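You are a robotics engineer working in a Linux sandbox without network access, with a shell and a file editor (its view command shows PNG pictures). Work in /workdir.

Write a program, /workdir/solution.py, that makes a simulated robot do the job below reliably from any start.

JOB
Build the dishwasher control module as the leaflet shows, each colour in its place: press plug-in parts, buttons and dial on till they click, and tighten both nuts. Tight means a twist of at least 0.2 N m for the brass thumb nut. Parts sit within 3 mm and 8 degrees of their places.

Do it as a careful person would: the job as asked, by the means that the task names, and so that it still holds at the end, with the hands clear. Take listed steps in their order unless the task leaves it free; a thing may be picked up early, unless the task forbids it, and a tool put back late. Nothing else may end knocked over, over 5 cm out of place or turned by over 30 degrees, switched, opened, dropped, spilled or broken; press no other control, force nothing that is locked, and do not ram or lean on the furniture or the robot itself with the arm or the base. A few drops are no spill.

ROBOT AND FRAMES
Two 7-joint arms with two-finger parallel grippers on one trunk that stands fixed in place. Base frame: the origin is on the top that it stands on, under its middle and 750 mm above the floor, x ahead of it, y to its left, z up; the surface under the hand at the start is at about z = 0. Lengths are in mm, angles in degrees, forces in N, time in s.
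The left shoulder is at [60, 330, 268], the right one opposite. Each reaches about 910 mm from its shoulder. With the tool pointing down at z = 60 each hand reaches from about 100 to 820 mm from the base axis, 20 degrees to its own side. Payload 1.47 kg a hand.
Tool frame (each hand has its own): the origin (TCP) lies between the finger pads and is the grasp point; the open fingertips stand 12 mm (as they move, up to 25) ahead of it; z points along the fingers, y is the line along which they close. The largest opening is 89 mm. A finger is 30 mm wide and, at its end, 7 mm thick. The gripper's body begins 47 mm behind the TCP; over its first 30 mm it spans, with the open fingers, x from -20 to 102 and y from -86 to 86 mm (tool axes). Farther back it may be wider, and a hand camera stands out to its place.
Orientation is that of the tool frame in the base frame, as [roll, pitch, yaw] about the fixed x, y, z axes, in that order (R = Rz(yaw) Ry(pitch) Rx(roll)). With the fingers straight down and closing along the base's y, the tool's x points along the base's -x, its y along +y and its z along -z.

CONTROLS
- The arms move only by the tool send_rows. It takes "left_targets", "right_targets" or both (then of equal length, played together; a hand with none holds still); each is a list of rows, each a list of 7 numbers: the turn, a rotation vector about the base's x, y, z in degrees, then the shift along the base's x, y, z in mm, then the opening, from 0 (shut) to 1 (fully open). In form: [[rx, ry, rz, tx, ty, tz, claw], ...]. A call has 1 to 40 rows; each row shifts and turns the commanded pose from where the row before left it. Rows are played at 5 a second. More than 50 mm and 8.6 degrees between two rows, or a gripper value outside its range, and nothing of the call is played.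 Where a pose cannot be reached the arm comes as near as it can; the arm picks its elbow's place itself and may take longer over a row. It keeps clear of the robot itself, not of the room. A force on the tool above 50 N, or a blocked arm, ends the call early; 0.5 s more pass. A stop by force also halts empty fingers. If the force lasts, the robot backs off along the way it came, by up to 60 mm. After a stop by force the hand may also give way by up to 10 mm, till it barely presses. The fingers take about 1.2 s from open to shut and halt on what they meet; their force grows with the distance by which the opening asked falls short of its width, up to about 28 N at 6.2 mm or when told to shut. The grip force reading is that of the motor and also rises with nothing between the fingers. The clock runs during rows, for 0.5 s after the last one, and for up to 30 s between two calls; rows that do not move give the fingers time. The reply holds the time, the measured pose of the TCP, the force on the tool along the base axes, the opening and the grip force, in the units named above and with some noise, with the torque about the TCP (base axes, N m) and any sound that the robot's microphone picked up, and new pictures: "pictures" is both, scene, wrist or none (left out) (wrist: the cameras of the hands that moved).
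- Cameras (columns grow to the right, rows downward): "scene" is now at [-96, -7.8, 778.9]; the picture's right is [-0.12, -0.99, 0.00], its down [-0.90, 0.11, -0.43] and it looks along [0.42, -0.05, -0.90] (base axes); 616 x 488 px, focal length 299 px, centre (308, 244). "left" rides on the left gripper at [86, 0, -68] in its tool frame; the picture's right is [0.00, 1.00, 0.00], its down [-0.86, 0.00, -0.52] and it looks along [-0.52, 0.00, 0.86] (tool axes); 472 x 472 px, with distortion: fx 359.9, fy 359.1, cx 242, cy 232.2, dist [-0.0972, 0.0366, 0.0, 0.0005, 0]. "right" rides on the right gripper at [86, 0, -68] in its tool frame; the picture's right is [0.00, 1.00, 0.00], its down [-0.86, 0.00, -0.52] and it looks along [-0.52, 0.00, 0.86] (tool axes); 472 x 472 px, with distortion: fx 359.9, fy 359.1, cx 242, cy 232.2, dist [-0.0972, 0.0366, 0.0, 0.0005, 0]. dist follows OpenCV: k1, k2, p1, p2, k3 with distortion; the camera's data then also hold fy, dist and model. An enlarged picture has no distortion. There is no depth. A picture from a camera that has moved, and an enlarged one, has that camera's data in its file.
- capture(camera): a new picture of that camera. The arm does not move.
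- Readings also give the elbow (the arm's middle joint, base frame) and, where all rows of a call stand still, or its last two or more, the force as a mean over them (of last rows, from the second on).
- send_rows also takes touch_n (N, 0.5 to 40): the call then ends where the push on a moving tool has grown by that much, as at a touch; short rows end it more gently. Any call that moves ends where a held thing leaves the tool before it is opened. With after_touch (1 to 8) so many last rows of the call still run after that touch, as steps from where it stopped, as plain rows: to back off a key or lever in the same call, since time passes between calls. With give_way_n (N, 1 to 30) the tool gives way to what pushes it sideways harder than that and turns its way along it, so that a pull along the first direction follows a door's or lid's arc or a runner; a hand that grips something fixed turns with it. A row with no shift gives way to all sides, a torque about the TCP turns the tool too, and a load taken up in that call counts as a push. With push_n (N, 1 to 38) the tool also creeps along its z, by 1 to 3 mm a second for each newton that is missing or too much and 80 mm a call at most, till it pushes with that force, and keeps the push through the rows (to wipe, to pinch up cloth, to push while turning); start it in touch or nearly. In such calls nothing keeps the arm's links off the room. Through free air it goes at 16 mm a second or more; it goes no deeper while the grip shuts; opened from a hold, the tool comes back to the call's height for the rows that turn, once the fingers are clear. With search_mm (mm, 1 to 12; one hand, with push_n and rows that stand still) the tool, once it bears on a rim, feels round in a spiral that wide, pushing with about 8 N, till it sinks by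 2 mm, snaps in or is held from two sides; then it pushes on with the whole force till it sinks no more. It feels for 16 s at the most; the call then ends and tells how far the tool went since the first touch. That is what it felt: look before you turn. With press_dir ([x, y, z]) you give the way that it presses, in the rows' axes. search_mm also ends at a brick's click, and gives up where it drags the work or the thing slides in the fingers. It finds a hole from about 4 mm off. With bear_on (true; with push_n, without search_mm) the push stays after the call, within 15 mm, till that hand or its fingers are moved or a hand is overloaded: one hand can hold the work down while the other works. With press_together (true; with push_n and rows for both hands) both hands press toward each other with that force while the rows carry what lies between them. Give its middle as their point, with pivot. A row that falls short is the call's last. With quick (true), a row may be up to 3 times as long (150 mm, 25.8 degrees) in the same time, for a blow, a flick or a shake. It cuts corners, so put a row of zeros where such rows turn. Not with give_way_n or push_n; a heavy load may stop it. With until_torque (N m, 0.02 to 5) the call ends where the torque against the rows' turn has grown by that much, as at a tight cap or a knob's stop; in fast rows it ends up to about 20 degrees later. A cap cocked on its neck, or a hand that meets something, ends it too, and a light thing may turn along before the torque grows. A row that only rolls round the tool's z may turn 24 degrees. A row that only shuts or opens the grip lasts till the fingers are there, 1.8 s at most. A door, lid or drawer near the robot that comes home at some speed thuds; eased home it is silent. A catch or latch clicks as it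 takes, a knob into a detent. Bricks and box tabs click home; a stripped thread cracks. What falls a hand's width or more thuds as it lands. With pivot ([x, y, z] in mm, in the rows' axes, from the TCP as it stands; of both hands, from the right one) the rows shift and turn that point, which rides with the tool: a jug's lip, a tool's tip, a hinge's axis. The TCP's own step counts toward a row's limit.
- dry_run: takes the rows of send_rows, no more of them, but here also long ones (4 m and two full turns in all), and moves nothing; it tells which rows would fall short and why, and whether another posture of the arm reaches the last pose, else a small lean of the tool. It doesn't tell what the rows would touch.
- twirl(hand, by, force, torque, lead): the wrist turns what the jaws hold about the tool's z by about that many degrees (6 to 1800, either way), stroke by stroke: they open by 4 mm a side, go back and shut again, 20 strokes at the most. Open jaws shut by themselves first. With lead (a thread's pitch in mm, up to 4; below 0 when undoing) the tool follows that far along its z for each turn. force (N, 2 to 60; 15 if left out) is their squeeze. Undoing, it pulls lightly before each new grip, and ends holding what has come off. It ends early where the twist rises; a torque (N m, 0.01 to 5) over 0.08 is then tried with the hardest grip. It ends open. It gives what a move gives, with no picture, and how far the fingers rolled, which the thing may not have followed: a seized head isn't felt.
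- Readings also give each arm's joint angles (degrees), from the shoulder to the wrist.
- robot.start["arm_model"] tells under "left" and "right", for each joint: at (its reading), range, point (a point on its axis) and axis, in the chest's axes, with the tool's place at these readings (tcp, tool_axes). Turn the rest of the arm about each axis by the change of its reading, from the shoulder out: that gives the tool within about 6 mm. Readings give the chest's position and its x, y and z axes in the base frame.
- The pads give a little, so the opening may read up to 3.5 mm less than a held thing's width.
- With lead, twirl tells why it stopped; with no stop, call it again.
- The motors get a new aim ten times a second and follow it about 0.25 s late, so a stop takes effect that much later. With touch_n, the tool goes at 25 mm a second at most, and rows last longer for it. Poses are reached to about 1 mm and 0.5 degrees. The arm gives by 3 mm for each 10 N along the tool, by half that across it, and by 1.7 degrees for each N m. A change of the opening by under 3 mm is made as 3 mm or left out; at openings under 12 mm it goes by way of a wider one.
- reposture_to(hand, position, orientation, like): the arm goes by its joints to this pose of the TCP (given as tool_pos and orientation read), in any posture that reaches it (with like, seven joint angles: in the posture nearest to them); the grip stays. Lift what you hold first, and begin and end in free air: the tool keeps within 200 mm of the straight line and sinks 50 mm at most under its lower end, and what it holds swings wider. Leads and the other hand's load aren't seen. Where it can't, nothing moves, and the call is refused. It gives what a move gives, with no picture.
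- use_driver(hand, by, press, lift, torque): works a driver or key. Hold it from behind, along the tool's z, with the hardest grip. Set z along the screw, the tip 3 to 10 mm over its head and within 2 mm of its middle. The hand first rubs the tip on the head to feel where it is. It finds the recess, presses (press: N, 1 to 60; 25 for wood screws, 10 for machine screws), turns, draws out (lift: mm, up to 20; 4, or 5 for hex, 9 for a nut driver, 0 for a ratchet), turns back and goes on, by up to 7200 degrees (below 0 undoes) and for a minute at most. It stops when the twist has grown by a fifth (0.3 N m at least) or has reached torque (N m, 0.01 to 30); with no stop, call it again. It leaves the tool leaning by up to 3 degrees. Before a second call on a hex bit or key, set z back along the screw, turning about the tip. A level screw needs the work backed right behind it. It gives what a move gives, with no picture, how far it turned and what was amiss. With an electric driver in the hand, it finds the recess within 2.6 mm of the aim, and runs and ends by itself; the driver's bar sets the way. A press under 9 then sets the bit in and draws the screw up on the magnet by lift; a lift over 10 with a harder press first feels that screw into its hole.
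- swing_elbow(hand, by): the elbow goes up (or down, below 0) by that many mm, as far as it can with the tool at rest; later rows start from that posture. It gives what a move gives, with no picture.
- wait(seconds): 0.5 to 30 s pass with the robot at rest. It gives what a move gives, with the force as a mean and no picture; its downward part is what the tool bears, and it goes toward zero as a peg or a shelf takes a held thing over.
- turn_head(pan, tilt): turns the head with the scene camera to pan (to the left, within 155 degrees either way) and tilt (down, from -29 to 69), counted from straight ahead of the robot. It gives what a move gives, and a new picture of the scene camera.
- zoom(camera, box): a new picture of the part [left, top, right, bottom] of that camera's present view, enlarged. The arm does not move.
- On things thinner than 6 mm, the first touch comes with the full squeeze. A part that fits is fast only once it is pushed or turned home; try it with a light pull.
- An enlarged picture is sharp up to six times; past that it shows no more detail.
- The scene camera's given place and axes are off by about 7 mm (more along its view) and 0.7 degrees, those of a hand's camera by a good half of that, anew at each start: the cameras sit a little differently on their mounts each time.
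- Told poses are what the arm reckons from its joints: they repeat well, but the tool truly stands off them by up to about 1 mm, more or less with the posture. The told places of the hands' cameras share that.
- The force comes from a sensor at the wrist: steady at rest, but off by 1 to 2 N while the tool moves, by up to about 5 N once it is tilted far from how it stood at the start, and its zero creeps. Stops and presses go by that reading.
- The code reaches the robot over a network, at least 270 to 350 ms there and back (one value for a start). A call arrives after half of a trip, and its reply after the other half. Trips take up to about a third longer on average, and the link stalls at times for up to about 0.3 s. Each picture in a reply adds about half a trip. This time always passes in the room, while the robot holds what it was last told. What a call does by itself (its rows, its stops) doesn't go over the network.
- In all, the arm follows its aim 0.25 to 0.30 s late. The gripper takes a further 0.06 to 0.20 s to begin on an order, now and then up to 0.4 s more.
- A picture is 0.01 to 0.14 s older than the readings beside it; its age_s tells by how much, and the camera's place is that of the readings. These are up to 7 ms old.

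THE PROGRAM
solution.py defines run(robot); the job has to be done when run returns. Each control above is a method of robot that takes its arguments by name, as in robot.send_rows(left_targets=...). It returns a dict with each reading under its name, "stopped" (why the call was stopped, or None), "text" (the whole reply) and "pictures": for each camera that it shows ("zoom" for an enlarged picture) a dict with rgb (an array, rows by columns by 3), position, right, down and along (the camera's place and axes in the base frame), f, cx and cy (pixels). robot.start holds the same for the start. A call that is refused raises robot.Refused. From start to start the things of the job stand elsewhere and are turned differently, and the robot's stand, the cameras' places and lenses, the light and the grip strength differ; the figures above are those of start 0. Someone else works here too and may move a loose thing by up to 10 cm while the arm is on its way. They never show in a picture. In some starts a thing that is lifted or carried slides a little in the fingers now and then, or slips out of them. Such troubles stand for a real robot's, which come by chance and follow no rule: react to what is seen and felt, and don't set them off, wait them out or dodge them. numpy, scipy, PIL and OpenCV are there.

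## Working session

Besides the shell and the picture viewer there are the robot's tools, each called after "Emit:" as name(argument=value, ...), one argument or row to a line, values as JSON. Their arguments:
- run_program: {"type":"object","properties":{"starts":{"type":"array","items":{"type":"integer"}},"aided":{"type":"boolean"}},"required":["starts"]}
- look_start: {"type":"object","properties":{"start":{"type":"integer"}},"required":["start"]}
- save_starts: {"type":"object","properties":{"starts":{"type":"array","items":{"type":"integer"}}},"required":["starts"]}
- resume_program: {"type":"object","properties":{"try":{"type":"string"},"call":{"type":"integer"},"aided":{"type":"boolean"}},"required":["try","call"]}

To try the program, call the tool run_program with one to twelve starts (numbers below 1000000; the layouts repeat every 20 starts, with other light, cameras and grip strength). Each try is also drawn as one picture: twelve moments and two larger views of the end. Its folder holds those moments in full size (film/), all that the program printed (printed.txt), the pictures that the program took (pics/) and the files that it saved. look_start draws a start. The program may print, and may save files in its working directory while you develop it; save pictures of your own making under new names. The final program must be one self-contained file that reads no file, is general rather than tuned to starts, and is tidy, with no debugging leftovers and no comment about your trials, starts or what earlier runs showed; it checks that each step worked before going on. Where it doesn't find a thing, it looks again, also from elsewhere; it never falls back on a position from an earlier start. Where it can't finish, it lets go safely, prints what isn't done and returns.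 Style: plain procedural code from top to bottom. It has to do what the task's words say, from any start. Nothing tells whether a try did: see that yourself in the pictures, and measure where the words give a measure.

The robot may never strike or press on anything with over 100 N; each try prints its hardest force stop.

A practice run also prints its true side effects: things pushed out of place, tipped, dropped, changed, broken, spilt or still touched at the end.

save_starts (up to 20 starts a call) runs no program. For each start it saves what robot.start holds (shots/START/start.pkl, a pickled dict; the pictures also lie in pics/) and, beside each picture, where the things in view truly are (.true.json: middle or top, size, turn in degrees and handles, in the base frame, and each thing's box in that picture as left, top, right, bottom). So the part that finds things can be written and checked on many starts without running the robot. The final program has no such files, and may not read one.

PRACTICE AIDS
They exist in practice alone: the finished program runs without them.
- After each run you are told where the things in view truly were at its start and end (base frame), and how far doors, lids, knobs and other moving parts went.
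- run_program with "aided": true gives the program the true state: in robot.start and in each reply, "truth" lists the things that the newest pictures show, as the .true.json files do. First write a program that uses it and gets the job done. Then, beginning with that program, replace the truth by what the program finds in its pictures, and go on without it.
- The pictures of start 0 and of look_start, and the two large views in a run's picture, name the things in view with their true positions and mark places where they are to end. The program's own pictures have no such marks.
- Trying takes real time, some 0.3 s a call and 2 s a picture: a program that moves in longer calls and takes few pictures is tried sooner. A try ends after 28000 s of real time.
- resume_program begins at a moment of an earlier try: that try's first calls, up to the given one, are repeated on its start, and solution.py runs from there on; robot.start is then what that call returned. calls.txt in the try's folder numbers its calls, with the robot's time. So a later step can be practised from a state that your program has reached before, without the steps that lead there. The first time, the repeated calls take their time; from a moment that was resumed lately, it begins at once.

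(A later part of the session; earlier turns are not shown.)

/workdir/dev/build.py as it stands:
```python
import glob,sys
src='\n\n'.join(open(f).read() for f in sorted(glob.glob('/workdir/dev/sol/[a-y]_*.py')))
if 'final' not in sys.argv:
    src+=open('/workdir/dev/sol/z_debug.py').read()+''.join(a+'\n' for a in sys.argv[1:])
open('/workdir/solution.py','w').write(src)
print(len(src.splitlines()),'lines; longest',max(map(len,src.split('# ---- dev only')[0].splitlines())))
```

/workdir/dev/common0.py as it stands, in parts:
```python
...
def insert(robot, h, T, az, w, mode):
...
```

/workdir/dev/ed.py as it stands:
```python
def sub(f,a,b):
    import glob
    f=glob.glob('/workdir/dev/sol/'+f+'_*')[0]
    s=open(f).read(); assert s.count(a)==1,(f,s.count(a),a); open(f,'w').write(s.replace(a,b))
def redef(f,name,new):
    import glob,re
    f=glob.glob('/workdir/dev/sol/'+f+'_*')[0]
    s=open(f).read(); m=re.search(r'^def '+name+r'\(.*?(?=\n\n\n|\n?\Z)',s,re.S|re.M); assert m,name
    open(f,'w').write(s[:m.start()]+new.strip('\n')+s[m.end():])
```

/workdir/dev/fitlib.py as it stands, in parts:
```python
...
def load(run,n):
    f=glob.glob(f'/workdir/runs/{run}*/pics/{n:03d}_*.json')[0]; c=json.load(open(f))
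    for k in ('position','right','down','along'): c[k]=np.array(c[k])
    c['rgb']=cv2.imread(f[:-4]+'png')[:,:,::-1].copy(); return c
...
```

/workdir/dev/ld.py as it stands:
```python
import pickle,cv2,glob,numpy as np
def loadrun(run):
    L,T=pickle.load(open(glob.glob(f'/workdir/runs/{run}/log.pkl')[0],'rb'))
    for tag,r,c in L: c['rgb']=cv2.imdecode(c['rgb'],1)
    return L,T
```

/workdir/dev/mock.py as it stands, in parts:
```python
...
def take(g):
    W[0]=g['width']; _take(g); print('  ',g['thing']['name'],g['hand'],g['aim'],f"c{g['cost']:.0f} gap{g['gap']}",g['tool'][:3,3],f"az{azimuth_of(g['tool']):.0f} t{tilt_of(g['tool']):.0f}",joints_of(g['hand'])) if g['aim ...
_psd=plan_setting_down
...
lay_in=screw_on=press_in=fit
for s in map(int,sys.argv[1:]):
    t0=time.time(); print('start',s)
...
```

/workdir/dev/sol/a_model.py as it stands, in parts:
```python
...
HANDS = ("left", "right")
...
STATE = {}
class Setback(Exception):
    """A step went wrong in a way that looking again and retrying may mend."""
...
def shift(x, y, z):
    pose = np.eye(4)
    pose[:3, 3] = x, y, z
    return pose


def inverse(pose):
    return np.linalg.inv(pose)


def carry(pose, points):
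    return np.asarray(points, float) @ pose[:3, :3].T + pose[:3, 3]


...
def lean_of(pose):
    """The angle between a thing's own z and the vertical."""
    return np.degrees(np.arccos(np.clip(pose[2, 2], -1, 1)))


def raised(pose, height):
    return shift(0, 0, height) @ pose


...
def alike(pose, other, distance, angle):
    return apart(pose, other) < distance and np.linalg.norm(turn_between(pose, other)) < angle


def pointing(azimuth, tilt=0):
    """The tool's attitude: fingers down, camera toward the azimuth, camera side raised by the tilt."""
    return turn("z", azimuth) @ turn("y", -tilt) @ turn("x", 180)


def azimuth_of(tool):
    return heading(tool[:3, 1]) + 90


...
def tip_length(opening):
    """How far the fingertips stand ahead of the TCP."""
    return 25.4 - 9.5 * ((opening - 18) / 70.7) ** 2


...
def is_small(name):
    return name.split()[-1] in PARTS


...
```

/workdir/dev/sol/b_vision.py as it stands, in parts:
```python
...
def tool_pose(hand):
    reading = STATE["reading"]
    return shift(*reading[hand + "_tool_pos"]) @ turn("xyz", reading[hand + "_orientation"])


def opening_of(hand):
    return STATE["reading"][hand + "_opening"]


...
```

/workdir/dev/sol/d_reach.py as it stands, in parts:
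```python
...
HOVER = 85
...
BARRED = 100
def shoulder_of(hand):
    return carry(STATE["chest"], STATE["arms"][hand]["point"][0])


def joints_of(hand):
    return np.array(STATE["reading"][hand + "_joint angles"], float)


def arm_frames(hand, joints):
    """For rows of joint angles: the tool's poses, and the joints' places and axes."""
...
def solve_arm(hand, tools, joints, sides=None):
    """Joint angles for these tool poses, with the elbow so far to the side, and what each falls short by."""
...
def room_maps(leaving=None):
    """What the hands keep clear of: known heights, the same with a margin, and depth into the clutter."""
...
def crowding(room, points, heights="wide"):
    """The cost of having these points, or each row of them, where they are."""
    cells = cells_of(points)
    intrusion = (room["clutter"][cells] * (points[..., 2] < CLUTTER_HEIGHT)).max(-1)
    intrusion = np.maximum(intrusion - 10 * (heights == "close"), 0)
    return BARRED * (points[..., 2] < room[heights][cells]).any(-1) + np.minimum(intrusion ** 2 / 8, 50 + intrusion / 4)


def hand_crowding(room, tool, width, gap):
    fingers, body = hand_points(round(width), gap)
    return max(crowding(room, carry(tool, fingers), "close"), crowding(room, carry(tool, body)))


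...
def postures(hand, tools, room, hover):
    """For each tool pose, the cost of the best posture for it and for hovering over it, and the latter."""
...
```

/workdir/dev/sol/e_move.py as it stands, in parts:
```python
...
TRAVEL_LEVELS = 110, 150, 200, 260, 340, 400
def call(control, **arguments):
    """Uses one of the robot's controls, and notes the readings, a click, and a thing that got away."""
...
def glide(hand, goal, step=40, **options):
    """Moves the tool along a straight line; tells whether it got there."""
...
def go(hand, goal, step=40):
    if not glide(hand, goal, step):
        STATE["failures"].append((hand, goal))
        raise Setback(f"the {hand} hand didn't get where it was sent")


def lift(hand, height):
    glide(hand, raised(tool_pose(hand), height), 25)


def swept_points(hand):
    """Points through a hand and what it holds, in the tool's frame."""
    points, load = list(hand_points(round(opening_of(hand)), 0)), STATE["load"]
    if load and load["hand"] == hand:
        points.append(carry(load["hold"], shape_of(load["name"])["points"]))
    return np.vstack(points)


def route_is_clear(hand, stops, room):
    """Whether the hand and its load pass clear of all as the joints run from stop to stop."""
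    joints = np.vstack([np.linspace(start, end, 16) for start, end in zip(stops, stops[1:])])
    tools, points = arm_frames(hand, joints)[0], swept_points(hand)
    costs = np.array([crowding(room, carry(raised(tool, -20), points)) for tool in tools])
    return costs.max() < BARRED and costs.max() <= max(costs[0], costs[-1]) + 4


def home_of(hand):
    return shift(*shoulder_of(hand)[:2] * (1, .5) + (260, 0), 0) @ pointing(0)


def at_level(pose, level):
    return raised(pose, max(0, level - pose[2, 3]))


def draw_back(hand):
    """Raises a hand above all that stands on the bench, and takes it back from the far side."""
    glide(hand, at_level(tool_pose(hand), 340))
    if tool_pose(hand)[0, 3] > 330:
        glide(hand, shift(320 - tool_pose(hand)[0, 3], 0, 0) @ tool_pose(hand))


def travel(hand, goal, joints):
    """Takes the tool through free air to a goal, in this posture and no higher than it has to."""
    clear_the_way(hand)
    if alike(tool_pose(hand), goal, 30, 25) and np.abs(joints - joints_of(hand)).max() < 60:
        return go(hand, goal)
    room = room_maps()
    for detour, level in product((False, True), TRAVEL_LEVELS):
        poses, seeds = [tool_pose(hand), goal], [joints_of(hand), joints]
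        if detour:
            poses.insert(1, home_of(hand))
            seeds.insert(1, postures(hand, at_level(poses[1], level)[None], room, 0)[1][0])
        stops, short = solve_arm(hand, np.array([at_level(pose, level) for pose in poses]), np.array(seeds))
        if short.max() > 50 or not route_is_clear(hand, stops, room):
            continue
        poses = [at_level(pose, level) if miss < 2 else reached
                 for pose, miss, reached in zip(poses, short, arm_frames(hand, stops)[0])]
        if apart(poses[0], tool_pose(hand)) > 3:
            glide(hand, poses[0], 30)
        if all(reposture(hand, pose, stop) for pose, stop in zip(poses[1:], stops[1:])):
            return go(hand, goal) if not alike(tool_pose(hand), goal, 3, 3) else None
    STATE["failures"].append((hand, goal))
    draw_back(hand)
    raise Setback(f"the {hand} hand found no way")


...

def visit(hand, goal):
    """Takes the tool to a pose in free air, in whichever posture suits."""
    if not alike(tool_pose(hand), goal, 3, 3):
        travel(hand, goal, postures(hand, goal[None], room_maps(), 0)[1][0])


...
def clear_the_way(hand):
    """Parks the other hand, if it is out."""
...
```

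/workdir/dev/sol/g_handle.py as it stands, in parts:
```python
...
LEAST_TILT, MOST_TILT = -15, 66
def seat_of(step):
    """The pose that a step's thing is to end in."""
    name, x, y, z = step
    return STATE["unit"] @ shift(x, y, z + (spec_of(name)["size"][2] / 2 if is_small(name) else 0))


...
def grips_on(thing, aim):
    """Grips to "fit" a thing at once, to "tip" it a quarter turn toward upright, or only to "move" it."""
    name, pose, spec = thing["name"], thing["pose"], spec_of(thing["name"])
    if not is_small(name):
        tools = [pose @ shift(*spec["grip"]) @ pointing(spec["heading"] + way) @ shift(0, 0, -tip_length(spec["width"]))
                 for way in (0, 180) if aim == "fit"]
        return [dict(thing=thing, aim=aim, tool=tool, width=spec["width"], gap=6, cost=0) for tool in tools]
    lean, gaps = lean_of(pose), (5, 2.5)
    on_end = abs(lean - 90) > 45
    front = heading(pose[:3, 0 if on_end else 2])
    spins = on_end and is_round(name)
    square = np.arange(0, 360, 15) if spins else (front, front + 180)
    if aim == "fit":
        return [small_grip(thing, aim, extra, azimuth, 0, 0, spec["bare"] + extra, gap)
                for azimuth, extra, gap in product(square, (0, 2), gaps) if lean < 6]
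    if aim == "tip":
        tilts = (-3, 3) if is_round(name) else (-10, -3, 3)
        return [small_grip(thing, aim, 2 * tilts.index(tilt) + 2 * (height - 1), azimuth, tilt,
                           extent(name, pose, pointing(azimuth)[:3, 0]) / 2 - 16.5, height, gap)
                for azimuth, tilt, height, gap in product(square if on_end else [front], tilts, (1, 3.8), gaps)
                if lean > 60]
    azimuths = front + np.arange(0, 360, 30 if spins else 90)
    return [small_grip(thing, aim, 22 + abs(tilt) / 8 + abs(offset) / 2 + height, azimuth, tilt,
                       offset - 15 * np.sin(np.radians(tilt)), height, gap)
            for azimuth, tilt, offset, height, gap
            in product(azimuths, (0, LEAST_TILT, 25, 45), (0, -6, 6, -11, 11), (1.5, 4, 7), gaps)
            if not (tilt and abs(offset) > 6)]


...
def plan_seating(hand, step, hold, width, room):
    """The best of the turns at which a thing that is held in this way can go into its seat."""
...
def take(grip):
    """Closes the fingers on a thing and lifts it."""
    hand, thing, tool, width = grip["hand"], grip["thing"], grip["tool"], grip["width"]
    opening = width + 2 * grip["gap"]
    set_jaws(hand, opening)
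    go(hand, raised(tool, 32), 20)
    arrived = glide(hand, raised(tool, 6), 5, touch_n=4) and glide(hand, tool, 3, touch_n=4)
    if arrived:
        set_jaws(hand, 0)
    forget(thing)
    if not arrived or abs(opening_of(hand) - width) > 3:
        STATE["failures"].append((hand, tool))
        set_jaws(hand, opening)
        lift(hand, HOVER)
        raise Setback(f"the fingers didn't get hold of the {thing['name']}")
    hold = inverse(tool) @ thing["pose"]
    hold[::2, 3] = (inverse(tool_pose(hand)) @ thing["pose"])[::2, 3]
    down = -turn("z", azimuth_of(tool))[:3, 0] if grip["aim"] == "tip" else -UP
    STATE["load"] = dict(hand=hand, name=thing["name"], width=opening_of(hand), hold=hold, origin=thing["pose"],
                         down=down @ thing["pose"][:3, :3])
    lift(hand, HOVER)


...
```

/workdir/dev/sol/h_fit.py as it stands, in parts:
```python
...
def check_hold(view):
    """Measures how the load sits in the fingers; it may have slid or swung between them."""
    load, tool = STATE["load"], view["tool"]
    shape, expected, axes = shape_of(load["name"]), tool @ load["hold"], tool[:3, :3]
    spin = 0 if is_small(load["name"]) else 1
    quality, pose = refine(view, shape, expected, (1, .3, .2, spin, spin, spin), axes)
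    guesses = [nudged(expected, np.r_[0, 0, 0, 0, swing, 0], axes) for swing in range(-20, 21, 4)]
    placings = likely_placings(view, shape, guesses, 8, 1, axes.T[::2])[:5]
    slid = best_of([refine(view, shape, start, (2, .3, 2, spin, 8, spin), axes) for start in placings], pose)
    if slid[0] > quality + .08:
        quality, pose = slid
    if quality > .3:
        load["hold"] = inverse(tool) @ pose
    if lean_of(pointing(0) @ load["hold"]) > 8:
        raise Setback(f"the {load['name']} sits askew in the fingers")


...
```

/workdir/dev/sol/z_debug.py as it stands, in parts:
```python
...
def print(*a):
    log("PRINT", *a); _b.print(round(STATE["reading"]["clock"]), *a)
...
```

```bash
cd /workdir && cat > /tmp/dbg.py <<'E'
import sys
src=open('/workdir/dev/mock.py').read()
src=src.replace("for s in map(int,sys.argv[1:]):","""_tr=travel
def travel(h,g,j):
    a=tool_pose(h);q=joints_of(h)
    try: _tr(h,g,j)
    except Setback:
        print(h,STATE['steps'][0],a[:3,3],azimuth_of(a),q,'->',g[:3,3],azimuth_of(g),j,STATE['load'] and STATE['load']['name'])
        room=room_maps()
        for level in TRAVEL_LEVELS[2:]:
            poses=np.array([at_level(p,level) for p in (a,g)]); stops,short=solve_arm(h,poses,np.array([q,j]))
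            J=np.linspace(*stops,16); tools=arm_frames(h,J)[0]; print(level,short,np.array([crowding(room, carry(raised(tool, -20), swept_points(h))) for tool in tools]),tools[:,2,3].min())
        raise SystemExit
_pg=plan_grip
def plan_grip(t,s,*a):
    r=_pg(t,s,*a)
    if r['cost']>=BARRED:
        room=room_maps(t)
        for h in HANDS:
            for g in grips_on(t,'fit'):
                se=plan_seating(h,s,inverse(g['tool'])@t['pose'],g['width'],room)
                T=seat_of(s)@inverse(t['pose'])@g['tool']
                print(h,azimuth_of(g['tool']),hand_crowding(room,g['tool'],34,6),postures(h,g['tool'][None],room,HOVER),'seat',se['cost'],hand_crowding(room,T,34,3),postures(h,T[None],room,HOVER))
        raise SystemExit
    return r
for s in map(int,sys.argv[1:]):""")
exec(src)
E
python3 /tmp/dbg.py 6 | tail -8 & python3 /tmp/dbg.py 4 | tail -8; wait
```

```text
start 4
left 0.1171890530873867 0.0 (array([109.]), array([[  7., -84., -47., 174., -47.,  88.,   3.]])) seat 3.113180532268846 0.0 (array([3.]), array([[  68.,  -28.,    0.,  159.,    0.,   49., -125.]]))
left 180.11718905308737 0.0 (array([107.]), array([[-83., -84.,  47., 174.,  47.,  88., 102.]])) seat 1.9134372355985945 0.0 (array([2.]), array([[ 68., -28.,   0., 159.,   0.,  49.,  55.]]))
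right 0.1171890530873867 0.0 (array([895.]), array([[ 69.,  82.,  92.,  21., -90.,  90.,  90.]])) seat 3.6158506063406466 0.0 (array([4.]), array([[ 74.,  -5.,  -0., 138.,  -0.,  46., -93.]]))
right 180.11718905308737 0.0 (array([907.]), array([[ 66.,  77.,  57.,  25., -55.,  82., -89.]])) seat 4.8160777003183695 0.0 (array([5.]), array([[ 74.,  -5.,  -0., 138.,  -0.,  46.,  87.]]))
start 6
left ('board', 0, 0, 18) [320. 339. 340.] 180.09999999999997 [-140.   50.  155.  133.  -19.   93. -158.] -> [230. 660. 340.] 59.999999999999986 [-63. -21.  -0. 119.  -0.  82.  -3.] None
200 [0. 0.] [ 0.  0.  0.  0.  0.  0.  0.  0.  0. 57. 64. 70. 71. 77. 61.  0.] 151.98577717353675
260 [0. 0.] [ 0.  0.  0.  0.  0.  0.  0.  0.  0. 57. 64. 70. 71. 77. 61.  0.] 151.98577717353675
340 [0. 0.] [ 0.  0.  0.  0.  0.  0.  0.  0.  0. 57. 64. 70. 71. 77. 61.  0.] 151.98577717353675
400 [0. 0.] [ 0.  0.  0.  0.  0.  0.  0.  0.  0. 58. 67. 72. 70. 46.  0.  0.] 215.4626587389274
```

```bash
cd /workdir && grep -l refused runs/012_start*/log.txt; grep -h refused runs/012_start*/log.txt | cut -c1-250; for s in 4 6; do head -3 runs/012_start$s/log.txt | cut -c1-140; grep reposture runs/012_start$s/calls.txt;  grep -B1 reposture runs/012_start$s/calls.txt | grep -v repos; done; python3 - <<'E'
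import pickle
for s in range(20):
    st=pickle.load(open(f'/workdir/shots/{s}/start.pkl','rb')); print(s,[round(x) for x in st['left_joint angles']],[round(x) for x in st['right_joint angles']])
E
```

```text
left 1.6 [186. 710. 330.] 180 0 err [0.1 0.2 0.1] [-73.8, -15.2, 1.9, 115.9, 0.5, 79.3, 107.9] None 0.54 
right 4.3 [ 320. -330.  330.] 180 0 err [-0.1 -0.1  0. ] [-108.4, 65.2, 143.4, 132.9, -34.0, 104.4, -135.2] None 0.68 
right 10.5 [ 300. -600.  320.] 0 28 err [-0.4  0.7  0.1] [-42.5, -37.6, -15.3, 141.0, 15.8, 60.3, -62.1] None 1.7 
5 8.8 s reposture_to
24 28.9 s reposture_to
4 4.3 s send_rows
--
23 25.5 s send_rows
left 11.1 [320. 339. 330.] 180 0 err [ 4.1  1.2 -0.9] [-175.4, 42.3, 175.4, 135.8, -2.9, 86.7, 175.3] None 0.7 
right 13.1 [ 320. -102.  330.] 180 0 err [-0.1 -0.3  0.1] [30.1, -26.3, 8.8, 125.0, 3.8, 80.9, -142.6] None 0.49 
right 18.9 [ 300. -600.  320.] 0 28 err [-0.2 -0.2 -0.3] [-41.5, -37.5, -16.2, 140.8, 15.2, 60.3, -61.7] None 1.54 
6 16.5 s reposture_to
22 37.5 s reposture_to
5 13.1 s send_rows
--
21 32.2 s send_rows
0 [-53, -33, 43, 133, 23, 74, 159] [23, -2, 4, 109, 0, 72, -153]
1 [66, -44, -37, 126, -25, 92, -143] [29, 0, 4, 110, 0, 70, -147]
2 [80, -50, -45, 128, -32, 92, -134] [36, -10, 4, 115, 1, 74, -140]
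3 [34, -32, -17, 129, -9, 82, -160] [48, -17, -11, 123, -3, 74, -141]
4 [-74, -15, 2, 116, 0, 80, 108] [-74, 51, 97, 110, -51, 83, -144]
5 [69, -43, -41, 130, -26, 86, -141] [54, -18, -16, 123, -5, 75, -140]
6 [-91, 33, 106, 114, -32, 78, -155] [26, -5, 4, 114, 0, 71, -150]
7 [66, -33, -50, 125, -26, 79, -154] [36, -9, 4, 115, 1, 74, -140]
8 [63, -44, -36, 129, -25, 89, -144] [26, -4, 4, 116, 0, 68, -150]
9 [-44, -33, 21, 127, 12, 85, 153] [28, 4, 9, 100, -1, 75, -143]
10 [80, -44, -49, 132, -32, 82, -135] [46, -14, -7, 115, -2, 80, -141]
11 [38, -21, -16, 130, -6, 70, -156] [63, -23, -24, 122, -9, 79, -138]
12 [74, -57, -44, 123, -36, 102, -143] [-1, 4, 38, 108, -3, 69, -142]
13 [84, -34, -62, 125, -31, 75, -145] [49, -18, -11, 118, -4, 80, -141]
14 [-54, -27, 15, 122, 7, 85, 138] [47, 8, 5, 93, -1, 79, -128]
15 [38, -21, -16, 126, -6, 74, -155] [59, -25, -21, 119, -9, 84, -139]
16 [66, -40, -37, 123, -23, 90, -144] [28, -2, 4, 114, 0, 68, -148]
17 [67, -39, -38, 126, -23, 86, -143] [12, 17, 25, 91, -7, 74, -142]
18 [-55, -35, 44, 134, 24, 74, 156] [38, -7, 4, 108, 0, 80, -139]
19 [52, -39, -29, 126, -18, 90, -151] [49, -18, -12, 115, -4, 83, -142]
```

```bash
cd /workdir && python3 - <<'E'
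import sys; sys.path.insert(0,'/workdir/dev')
from ed import *
redef('e','draw_back','''
def routes(hand, goal, joints):
    """Routes to a goal as poses and joint angles: clear ones from low to high, then any over everything."""
    room, doubtful = room_maps(), []
    for detour, level in product((False, True), TRAVEL_LEVELS):
        poses, seeds = [at_level(tool_pose(hand), level), at_level(goal, level)], [joints_of(hand), joints]
        if detour:
            poses.insert(1, shift(*shoulder_of(hand)[:2] * (1, .5) + (260, 0), level) @ pointing(0))
            seeds.insert(1, postures(hand, poses[1][None], room, 0)[1][0])
        stops, short = solve_arm(hand, np.array(poses), np.array(seeds))
        poses = np.where(short[:, None, None] < 2, poses, arm_frames(hand, stops)[0])
        if short.max() < 50 and route_is_clear(hand, stops, room):
            yield poses, stops
        elif level == TRAVEL_LEVELS[-1] and (not STATE["load"] or is_small(STATE["load"]["name"])):
            doubtful.append((poses, stops))
    yield from doubtful
''')
redef('e','travel','''
def travel(hand, goal, joints):
    """Takes the tool through free air to a goal, in this posture and no higher than it has to."""
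    clear_the_way(hand)
    near = alike(tool_pose(hand), goal, 30, 25) and np.abs(joints - joints_of(hand)).max() < 60
    if not near and not any(follow(hand, *route) for route in routes(hand, goal, joints)):
        STATE["failures"].append((hand, goal))
        raise Setback(f"the {hand} hand found no way")
    if not alike(tool_pose(hand), goal, 2, 2):
        go(hand, goal)
''')
redef('e','reposture','''
def follow(hand, poses, stops):
    """Rises to the first pose of a route and goes on by the joints; tells whether the robot took it."""
    if poses[0][2, 3] > tool_pose(hand)[2, 3] + 3:
        lift(hand, poses[0][2, 3] - tool_pose(hand)[2, 3])
    for pose, joints in zip(poses[1:], stops[1:]):
        angles = Rotation.from_matrix(pose[:3, :3]).as_euler("xyz", degrees=True)
        try:
            reply = call("reposture_to", hand=hand, position=pose[:3, 3].tolist(), orientation=angles.tolist(),
                         like=joints.tolist())
        except STATE["robot"].Refused:
            return False
        if reply["stopped"]:
            raise Setback(f"the {hand} hand was stopped on its way")
    return True
''')
s=open('dev/sol/e_move.py').read()
i=s.index('def home_of'); j=s.index('def at_level'); s=s[:i]+s[j:]
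i=s.index('def travel('); j=s.index('def follow('); k=s.index('def visit(')
s=s[:i]+s[j:k]+s[i:j]+s[k:]
open('dev/sol/e_move.py','w').write(s)
sub('i','        draw_back(hand)\n','        glide(hand, at_level(tool_pose(hand), 340))\n')
sub('g','''        tools = [pose @ shift(*spec["grip"]) @ pointing(spec["heading"] + way) @ shift(0, 0, -tip_length(spec["width"]))
                 for way in (0, 180) if aim == "fit"]
        return [dict(thing=thing, aim=aim, tool=tool, width=spec["width"], gap=6, cost=0) for tool in tools]
''','''        return [dict(thing=thing, aim=aim, width=spec["width"], gap=6, cost=abs(tilt) / 2,
                     tool=(raised(pose, abs(tilt) / 6) @ shift(*spec["grip"]) @ pointing(spec["heading"] + way, tilt)
                           @ shift(0, 0, -tip_length(spec["width"]))))
                for way, tilt in product((0, 180), (0, LEAST_TILT, 18)) if aim == "fit"]
''')
sub('h','''    if lean_of(pointing(0) @ load["hold"]) > 8:
''','''    if lean_of(load["attitude"] @ load["hold"]) > 8:
''')
sub('g','''    STATE["load"] = dict(hand=hand, name=thing["name"], width=opening_of(hand), hold=hold, origin=thing["pose"],
                         down=down @ thing["pose"][:3, :3])
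''','''    STATE["load"] = dict(hand=hand, name=thing["name"], width=opening_of(hand), hold=hold, attitude=tool,
                         origin=thing["pose"], down=down @ thing["pose"][:3, :3])
''')
E
sed -i "s/g\['aim'\]!='fit' or g\['cost'\]>8/g['aim']!='fit' or g['cost']>8 or not is_small(g['thing']['name'])/" dev/mock.py
python3 /tmp/dbg.py 6 | tail -12 | cut -c1-200 & python3 /tmp/dbg.py 4 | tail -12 | cut -c1-200 >/tmp/o2; wait; cat /tmp/o2
```

```text
   fuse left tip c0 gap5 [346.  62.  27.] az240 t-3 [ 44.  -4.   0. 142.  -4.  43. -72.]
      down c7 [ 273. -230.   32.] az-0 t66 [ 86.  37.   4. 101. -76.  73. 135.]
   fuse left tip c0 gap5 [329. 250.  35.] az0 t-3 [ 16. -26.   0. 161.   1.  49.  15.]
      down c7 [312. 236.  40.] az60 t66 [-27. -23.  91. 155. -36.  67. 143.]
   blue plug left move c26 gap5 [465. 289.  30.] az185 t-15 [  59.  -14.  -55.  151.  -33.   25. -144.]
      down c2 [349.  68.  36.] az240 t-15 [ 47.  -2.   2. 138. -18.  50. -58.]
   blue plug left tip c0 gap5 [356.  80.  29.] az60 t-10 [ 37.  -6.  -1. 145.  15.  41.  85.]
      down c6 [ 271. -230.   33.] az-0 t66 [ 86.  37.   4. 101. -76.  74. 135.]
   fascia right fit c1 gap6 [ 267. -462.   62.] az-88 t-0 [-32. -42.   0. 166.   0.  56.  56.]
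   nut right [151. -13.  78.] [168, 60] [ 74. -11.   0. 157.   0.  34. -16.]
   nut right [357. -79.  78.] [132, 0] [  40.    0.    0.  145.   -0.   35. -150.]
{'rows': 314, 'repost': 57, 'z400': 2, 'z300': 22, 'z100': 22, 'z250': 7, 'z150': 4} 0 35
   white plug left move c26 gap5 [364. 339.  38.] az164 t-15 [ -5. -34.   1. 171.  12.  29. 151.]
      down c5 [318. 221.  36.] az150 t-15 [  7. -44.  21. 175.  29.  35. 152.]
   white plug left tip c0 gap5 [326. 230.  29.] az60 t-10 [ 14. -24.   0. 161.  13.  47.  65.]
      down c6 [310.  24.  33.] az60 t66 [ 94.  33. -21. 110. -33.  91. 147.]
   blue plug left tip c11 gap5 [426. 408.  27.] az238 t3 [ -13.   -6.    0.  144.    3.   44. -137.]
      down c7 [320. 236.  32.] az270 t66 [  59.  -36.  -88.  162.   31.   52. -135.]
   fascia left fit c9 gap6 [ 229. -324.   62.] az268 t-0 [ 76.  47.  -0.  62.   0.  71. -16.]
   nut left move c30 gap5 [ 374. -105.   30.] az237 t-15 [ 59.  25.   0. 103. -16.  60. -55.]
      down c1 [316. -27.  36.] az240 t-15 [ 61.   8.  -0. 125. -16.  55. -50.]
   nut left [137. -44.  78.] [168, 72] [ 78.  -1.   0. 146.   0.  35.  87.]
   nut left [184. 167.  78.] [168, 48] [ 26. -51.  39. 178.  38.  52. 105.]
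{'rows': 278, 'repost': 54, 'z400': 3, 'z300': 12, 'z100': 21, 'z250': 12, 'z200': 1, 'z150': 5} 0 34
```

```bash
cd /workdir && python3 dev/build.py && wc -l solution.py dev/sol/*
```

```text
1771 lines; longest 121
  1771 solution.py
   273 dev/sol/a_model.py
   246 dev/sol/b_vision.py
   241 dev/sol/c_search.py
   145 dev/sol/d_reach.py
   158 dev/sol/e_move.py
   112 dev/sol/f_stock.py
   244 dev/sol/g_handle.py
   190 dev/sol/h_fit.py
    70 dev/sol/i_run.py
    76 dev/sol/z_debug.py
  3526 total
```

```bash
cd /workdir && cat dev/sol/a_model.py dev/sol/e_move.py
```

```text
"""Builds the dishwasher control module in the order of its leaflet.

Things are found with the hand cameras by fitting their edges. Lengths are in mm, angles in
degrees, and a pose is a 4 x 4 matrix in the base frame.
"""
from collections import Counter
from functools import lru_cache
from itertools import product

import cv2
import numpy as np
from scipy.spatial.transform import Rotation


# ---------------------------------------------------------------------------------------------
# The kit
# ---------------------------------------------------------------------------------------------

def box(x, y, width, depth, low, high):
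    """An upright block; with low equal to high, a flat rectangular mark."""
    return x, y, width, depth, low, high, False


def disc(x, y, radius, low, high):
    """An upright cylinder; with low equal to high, a flat round mark."""
    return x, y, 2 * radius, 2 * radius, low, high, True


# Small parts about their middles. "marked" is the end (1 top, -1 bottom) that bears a mark or a
# hole, "bare" is how much of the lower end the fingers leave free.
PARTS = {
    "relay": dict(size=(20, 16, 22), marked=1, bare=8, solids=[box(0, 0, 19.7, 15.7, -10.8, 10.8)]),
    "fuse": dict(size=(12, 12, 18), marked=0, bare=8,
                 solids=[disc(0, 0, 6, -7.6, 8.3), disc(0, 0, 6, -6, -6), disc(0, 0, 5, -9, -7.6),
                         disc(0, 0, 3, 9.2, 9.2)]),
    "buzzer": dict(size=(18, 18, 17), marked=1, bare=8, solids=[disc(0, 0, 9, -8.2, 8.2)]),
    "display": dict(size=(46, 20, 22), marked=0, bare=8,
                    solids=[box(0, 0, 45.7, 19.7, -10.8, 10.8), box(0, 0, 42, 16, 11, 11)]),
    "plug": dict(size=(14, 12, 18), marked=1, bare=8, solids=[box(0, 0, 13.8, 11.8, -8.9, 8.9)]),
    "nut": dict(size=(26, 26, 15), marked=0, bare=3,
                solids=[disc(0, 0, 12.7, -2.5, 6.7), disc(0, 0, 3.2, 7.5, 7.5), disc(0, 0, 8, -7.5, -2.5)]),
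    "cap": dict(size=(18, 18, 13), marked=-1, bare=3, solids=[disc(0, 0, 9, -6.2, 5.8)]),
    "dial": dict(size=(28, 28, 18), marked=-1, bare=3, solids=[disc(0, 0, 13.8, -8.7, 8.2)]),
}

# The leaflet's steps: a part's name, and where its foot is to stand in the housing's frame.
PLUG_INS = [("relay", -72, 42, 22), ("relay", -38, 42, 22), ("relay", -4, 42, 22),
            ("fuse", -76, 0, 22), ("fuse", -46, 0, 22), ("buzzer", 48, 0, 22), ("display", 42, -42, 22),
            ("white plug", 32, 42, 22), ("blue plug", 58, 42, 22), ("yellow plug", 84, 42, 22)]
NUTS = [("nut", -108, 10, 50), ("nut", 108, 10, 50)]
KNOBS = [("blue cap", -90, -42, 50.5), ("white cap", -62, -42, 50.5), ("red cap", -34, -42, 50.5),
         ("green cap", -6, -42, 50.5), ("dial", 92, -42, 50.5)]
STEPS = [("board", 0, 0, 18), *PLUG_INS, ("fascia", 0, 0, 24), *NUTS, *KNOBS]

# Colour ranges: hue (degrees), saturation, brightness (0 to 255).
COLOURS = {
    "relay": ((10, 42), (.45, 1), (70, 255)), "fuse": ((-12, 26), (.35, 1), (35, 255)),
    "buzzer": ((-180, 180), (0, .5), (0, 105)), "display": ((-180, 180), (0, .3), (95, 255)),
    "nut": ((25, 62), (.3, 1), (50, 255)), "dial": ((-180, 180), (0, .35), (45, 255)),
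    "white": ((-180, 180), (0, .28), (106, 255)), "blue": ((-165, -115), (.4, 1), (50, 255)),
    "yellow": ((44, 75), (.45, 1), (80, 255)), "red": ((-18, 14), (.55, 1), (60, 255)),
    "green": ((95, 170), (.35, 1), (45, 255)),
}


def socket(name, x, y):
    width, depth, _ = PARTS[name.split()[-1]]["size"]
    is_round = width == depth
    return [(x, y, width + 5.4 + .6 * is_round, depth + 5.4 + .6 * is_round, 2, 10, is_round)]


# Large things about the middles of their undersides. Those that are carried have a "grip": where
# the fingertips go, with the heading of the camera beside them and the width between them.
STUDS = [(x, y) for _, x, y, _ in NUTS]
STEMS = [(x, y) for _, x, y, _ in KNOBS]
STUD_SOLIDS = [disc(x, y, 7, 6, 18) for x, y in STUDS] + [disc(x, y, 3, 18, 58) for x, y in STUDS]
LARGE = {
    "housing": dict(size=(280, 160), solids=(
        [box(0, 0, 280, 160, 0, 6)]
        + [box(0, y, 264, 2.8, 6, 24) for y in (-70.6, 70.6)]
        + [box(x, 0, 2.8, 144, 6, 24) for x in (-130.6, 130.6)]
        + [box(0, y, 200, 4, 6, 18) for y in (-42, 0, 42)] + STUD_SOLIDS)),
    "board": dict(size=(240, 120), grip=(0, 0, 10), heading=90, width=34, solids=(
        [box(0, 0, 240, 120, 0, 2), box(0, 0, 34, 20, 2, 25), box(0, 0, 18, 28, 2, 21)]
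        + [solid for name, x, y, _ in PLUG_INS for solid in socket(name, x, y)]
        + [disc(x, y, 3.5, 2, 2) for x, y in STUDS] + [disc(80, y, 3.5, 2, 12) for y in (6, -8)]
        + [box(x, y, 12, 12, 2, 6.7) for x, y in STEMS] + [disc(x, y, 5, 6.7, 31.5) for x, y in STEMS]
        + [disc(x, y, 3, 31.5, 42 if x > 0 else 39) for x, y in STEMS])),
    "fascia": dict(size=(264, 144), grip=(0, 8, 29), heading=0, width=12, solids=(
        [box(0, 0, 264, 144, 0, 26), box(0, 8, 95.5, 11.6, 34, 41), box(42, -42, 44, 18, 26, 26)]
        + [disc(x, y, 3.5, 26, 26) for x, y in STUDS] + [disc(x, y, 6.4, 26, 26) for x, y in STEMS])),
    "tray": dict(size=(280, 250), solids=(
        [box(0, 0, 280, 250, 0, 8)]
        + [box(0, y, 280, 5, 8, 11) for y in (-122.5, 122.5)]
        + [box(x, 0, 5, 250, 8, 11) for x in (-137.5, 137.5)])),
}
TRAY_TOP = 8
TRAY_RIM = 11
THREAD_PITCH = 1.0
THREAD_LENGTH = 6.0

# ---------------------------------------------------------------------------------------------
# The robot, and what the program knows as it goes
# ---------------------------------------------------------------------------------------------

HANDS = ("left", "right")
FULL_OPENING = 88.7
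CAMERA_PLACE = np.array([86.4, 0, -67.5])
CAMERA_AXES = np.array([[0, 1, 0], [-.857, 0, -.5153], [-.5153, 0, .857]]).T

STATE = {}


class Setback(Exception):
    """A step went wrong in a way that looking again and retrying may mend."""


# ---------------------------------------------------------------------------------------------
# Geometry
# ---------------------------------------------------------------------------------------------

def turn(axis, angle):
    pose = np.eye(4)
    pose[:3, :3] = Rotation.from_euler(axis, angle, degrees=True).as_matrix()
    return pose


def shift(x, y, z):
    pose = np.eye(4)
    pose[:3, 3] = x, y, z
    return pose


def inverse(pose):
    return np.linalg.inv(pose)


def carry(pose, points):
    return np.asarray(points, float) @ pose[:3, :3].T + pose[:3, 3]


def nudged(pose, step, axes):
    """The pose shifted by step[:3] and turned about its own origin by step[3:], along these axes."""
    moved = pose.copy()
    moved[:3, :3] = Rotation.from_rotvec(axes @ step[3:], degrees=True).as_matrix() @ pose[:3, :3]
    moved[:3, 3] += axes @ step[:3]
    return moved


def wrap(angle):
    return (angle + 180) % 360 - 180


def heading(vector):
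    return np.degrees(np.arctan2(vector[1], vector[0]))


def lean_of(pose):
    """The angle between a thing's own z and the vertical."""
    return np.degrees(np.arccos(np.clip(pose[2, 2], -1, 1)))


def raised(pose, height):
    return shift(0, 0, height) @ pose


def turn_between(pose, goal):
    """The rotation vector that turns a pose into the goal, or rows of them."""
    rotation = goal[..., :3, :3] @ np.swapaxes(pose[..., :3, :3], -1, -2)
    return Rotation.from_matrix(rotation).as_rotvec(degrees=True)


def laid_flat(pose, z):
    return shift(*pose[:2, 3], z) @ turn("z", heading(pose[:3, 0]))


def apart(pose, other):
    return np.linalg.norm(pose[:3, 3] - other[:3, 3])


def alike(pose, other, distance, angle):
    return apart(pose, other) < distance and np.linalg.norm(turn_between(pose, other)) < angle


def pointing(azimuth, tilt=0):
    """The tool's attitude: fingers down, camera toward the azimuth, camera side raised by the tilt."""
    return turn("z", azimuth) @ turn("y", -tilt) @ turn("x", 180)


def azimuth_of(tool):
    return heading(tool[:3, 1]) + 90


def tilt_of(tool):
    return np.degrees(np.arctan2(tool[2, 0], -tool[2, 2]))


def tip_length(opening):
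    """How far the fingertips stand ahead of the TCP."""
    return 25.4 - 9.5 * ((opening - 18) / 70.7) ** 2


def spec_of(name):
    """What is known of a kind of thing; the "unit" is the housing with all that has been fitted."""
    if name == "unit":
        return STATE["built"]
    return LARGE[name] if name in LARGE else PARTS[name.split()[-1]]


def is_small(name):
    return name.split()[-1] in PARTS


def is_round(name):
    return spec_of(name)["solids"][0][6]


def extent(name, pose, direction):
    """How long a small part is in this direction."""
    size, along = spec_of(name)["size"], np.abs(np.asarray(direction) @ pose[:3, :3])
    return size[0] * np.hypot(*along[:2]) + size[2] * along[2] if is_round(name) else along @ size


def make_shape(solids, spacing):
    """Points and tangents along all edges of the solids."""
    points, tangents = [], []
    for x, y, width, depth, low, high, rounded in solids:
        ends = []
        corners = [(x + a * width / 2, y + b * depth / 2) for a, b in ((-1, -1), (1, -1), (1, 1), (-1, 1))]
        for z in {low, high}:
            if rounded:
                angles = np.linspace(0, 2 * np.pi, max(8, int(np.pi * width / spacing)), endpoint=False)
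                cos, sin = np.cos(angles), np.sin(angles)
                points += list(np.c_[x + width / 2 * cos, y + width / 2 * sin, z + 0 * cos])
                tangents += list(np.c_[-sin, cos, 0 * cos])
            else:
                ends += [((*corners[k - 1], z), (*corners[k], z)) for k in range(4)]
        if not rounded:
            ends += [((*corner, low), (*corner, high)) for corner in corners]
        for start, end in np.array(ends, float):
            length = np.linalg.norm(end - start)
            count = int(length / spacing) if length > 4.5 else 0
            points += [start + (end - start) * (k + 1) / (count + 1) for k in range(count)]
            tangents += [(end - start) / max(length, 1)] * count
    return dict(solids=np.array(solids, float), points=np.array(points), tangents=np.array(tangents),
                spacing=spacing)


def shape_of(name):
    spec = spec_of(name)
    if "shape" not in spec:
        spec["shape"] = make_shape(spec["solids"], 1.5 if is_small(name) else 5)
    return spec["shape"]


def hidden(points, eye, solids):
    """Which of the points the solids hide from the eye."""
    solids = solids[solids[:, 5] > solids[:, 4]]
    ray = (eye - points)[:, None] + 1e-9
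    middle = np.c_[solids[:, :2], (solids[:, 4] + solids[:, 5]) / 2]
    half = np.c_[solids[:, 2:4], solids[:, 5] - solids[:, 4]] / 2 - .1
    offset = points[:, None] - middle
    first, second = (-half - offset) / ray, (half - offset) / ray
    enter, leave = np.minimum(first, second).max(2), np.maximum(first, second).min(2)
    a = (ray[..., :2] ** 2).sum(2)
    b = (ray[..., :2] * offset[..., :2]).sum(2)
    root = np.sqrt(np.maximum(b * b - a * ((offset[..., :2] ** 2).sum(2) - half[:, 0] ** 2), 0))
    rounded = solids[:, 6] > 0
    enter = np.where(rounded, np.maximum(enter, (-b - root) / a), enter)
    leave = np.where(rounded, np.minimum(leave, (-b + root) / a), leave)
    return (leave > np.maximum(enter, 0)).any(1)


# ---------------------------------------------------------------------------------------------
# Moving and taking pictures
# ---------------------------------------------------------------------------------------------

TRAVEL_LEVELS = 110, 150, 200, 260, 340, 400


def call(control, **arguments):
    """Uses one of the robot's controls, and notes the readings, a click, and a thing that got away."""
    reply = getattr(STATE["robot"], control)(**arguments)
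    if "left_tool_pos" in reply:
        STATE["reading"] = reply
    STATE["clicked"] |= "snap" in str(reply.get("heard"))
    load = STATE["load"]
    if load and ("left the tool" in str(reply.get("stopped")) or opening_of(load["hand"]) < load["width"] / 2):
        STATE["load"] = None
        raise Setback(f"the {load['name']} slipped out of the fingers")
    return reply


def play(hand, rows, **options):
    rows = [[*map(float, row), STATE["claw"][hand]] for row in rows]
    return call("send_rows", **{hand + "_targets": rows}, **options)


def set_jaws(hand, opening):
    STATE["claw"][hand] = float(min(opening / FULL_OPENING, 1))
    play(hand, np.zeros((1, 6)))


def push(hand, force, rows=8):
    """Presses along the fingers, giving way to the sides."""
    play(hand, np.zeros((rows, 6)), push_n=force, give_way_n=1)


def glide(hand, goal, step=40, **options):
    """Moves the tool along a straight line; tells whether it got there."""
    now = tool_pose(hand)
    move = np.r_[turn_between(now, goal), (goal - now)[:3, 3]]
    count = min(39, int(max(np.linalg.norm(move[:3]) / 8, np.linalg.norm(move[3:]) / step)) + 1)
    reply = play(hand, [move / count] * count + [np.zeros(6)], **options)
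    return not reply["stopped"] and alike(tool_pose(hand), goal, 3, 3)


def go(hand, goal, step=40):
    if not glide(hand, goal, step):
        STATE["failures"].append((hand, goal))
        raise Setback(f"the {hand} hand didn't get where it was sent")


def lift(hand, height):
    glide(hand, raised(tool_pose(hand), height), 25)


def swept_points(hand):
    """Points through a hand and what it holds, in the tool's frame."""
    points, load = list(hand_points(round(opening_of(hand)), 0)), STATE["load"]
    if load and load["hand"] == hand:
        points.append(carry(load["hold"], shape_of(load["name"])["points"]))
    return np.vstack(points)


def route_is_clear(hand, stops, room):
    """Whether the hand and its load pass clear of all as the joints run from stop to stop."""
    joints = np.vstack([np.linspace(start, end, 16) for start, end in zip(stops, stops[1:])])
    tools, points = arm_frames(hand, joints)[0], swept_points(hand)
    costs = np.array([crowding(room, carry(raised(tool, -20), points)) for tool in tools])
    return costs.max() < BARRED and costs.max() <= max(costs[0], costs[-1]) + 4


def at_level(pose, level):
    return raised(pose, max(0, level - pose[2, 3]))


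def routes(hand, goal, joints):
    """Routes to a goal as poses and joint angles: clear ones from low to high, then any over everything."""
    room, doubtful = room_maps(), []
    for detour, level in product((False, True), TRAVEL_LEVELS):
        poses, seeds = [at_level(tool_pose(hand), level), at_level(goal, level)], [joints_of(hand), joints]
        if detour:
            poses.insert(1, shift(*shoulder_of(hand)[:2] * (1, .5) + (260, 0), level) @ pointing(0))
            seeds.insert(1, postures(hand, poses[1][None], room, 0)[1][0])
        stops, short = solve_arm(hand, np.array(poses), np.array(seeds))
        poses = np.where(short[:, None, None] < 2, poses, arm_frames(hand, stops)[0])
        if short.max() < 50 and route_is_clear(hand, stops, room):
            yield poses, stops
        elif level == TRAVEL_LEVELS[-1] and (not STATE["load"] or is_small(STATE["load"]["name"])):
            doubtful.append((poses, stops))
    yield from doubtful


def follow(hand, poses, stops):
    """Rises to the first pose of a route and goes on by the joints; tells whether the robot took it."""
    if poses[0][2, 3] > tool_pose(hand)[2, 3] + 3:
        lift(hand, poses[0][2, 3] - tool_pose(hand)[2, 3])
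    for pose, joints in zip(poses[1:], stops[1:]):
        angles = Rotation.from_matrix(pose[:3, :3]).as_euler("xyz", degrees=True)
        try:
            reply = call("reposture_to", hand=hand, position=pose[:3, 3].tolist(), orientation=angles.tolist(),
                         like=joints.tolist())
        except STATE["robot"].Refused:
            return False
        if reply["stopped"]:
            raise Setback(f"the {hand} hand was stopped on its way")
    return True


def travel(hand, goal, joints):
    """Takes the tool through free air to a goal, in this posture and no higher than it has to."""
    clear_the_way(hand)
    near = alike(tool_pose(hand), goal, 30, 25) and np.abs(joints - joints_of(hand)).max() < 60
    if not near and not any(follow(hand, *route) for route in routes(hand, goal, joints)):
        STATE["failures"].append((hand, goal))
        raise Setback(f"the {hand} hand found no way")
    if not alike(tool_pose(hand), goal, 2, 2):
        go(hand, goal)


def visit(hand, goal):
    """Takes the tool to a pose in free air, in whichever posture suits."""
    if not alike(tool_pose(hand), goal, 3, 3):
        travel(hand, goal, postures(hand, goal[None], room_maps(), 0)[1][0])


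def park(hand):
    side = np.sign(shoulder_of(hand)[1])
    visit(hand, shift(*shoulder_of(hand)[:2] + (170, 330 * side), 340) @ pointing(60 * side))
    STATE["out"] -= {hand}


def clear_the_way(hand):
    """Parks the other hand, if it is out."""
    others = STATE["out"] - {hand}
    STATE["out"] = set()
    try:
        for other in others:
            park(other)
    finally:
        STATE["out"] |= {hand}


def looking_at(point, azimuth, tilt, distance):
    """The tool's pose for a camera that looks at this point."""
    return shift(*point) @ pointing(azimuth, tilt) @ shift(*-CAMERA_PLACE - distance * CAMERA_AXES[:, 2])


def photograph(hand):
    return make_view(hand, call("capture", camera=hand)["pictures"][hand])


def close_up(hand, point, size):
    """An enlarged picture of a square of this size round a point."""
    lens = dict(STATE["lens"][hand], told=tool_pose(hand) @ STATE["lens"][hand]["on_tool"])
    edge = len(lens["rgb"])
    half = np.clip(size / 2 * pixels_per_mm(lens, point), edge / 12, edge / 2)
    middle = project(lens, point).clip(half, edge - half)
    reply = call("zoom", camera=hand, box=np.r_[middle - half, middle + half].tolist())
    return make_view(hand, reply["pictures"]["zoom"])
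```

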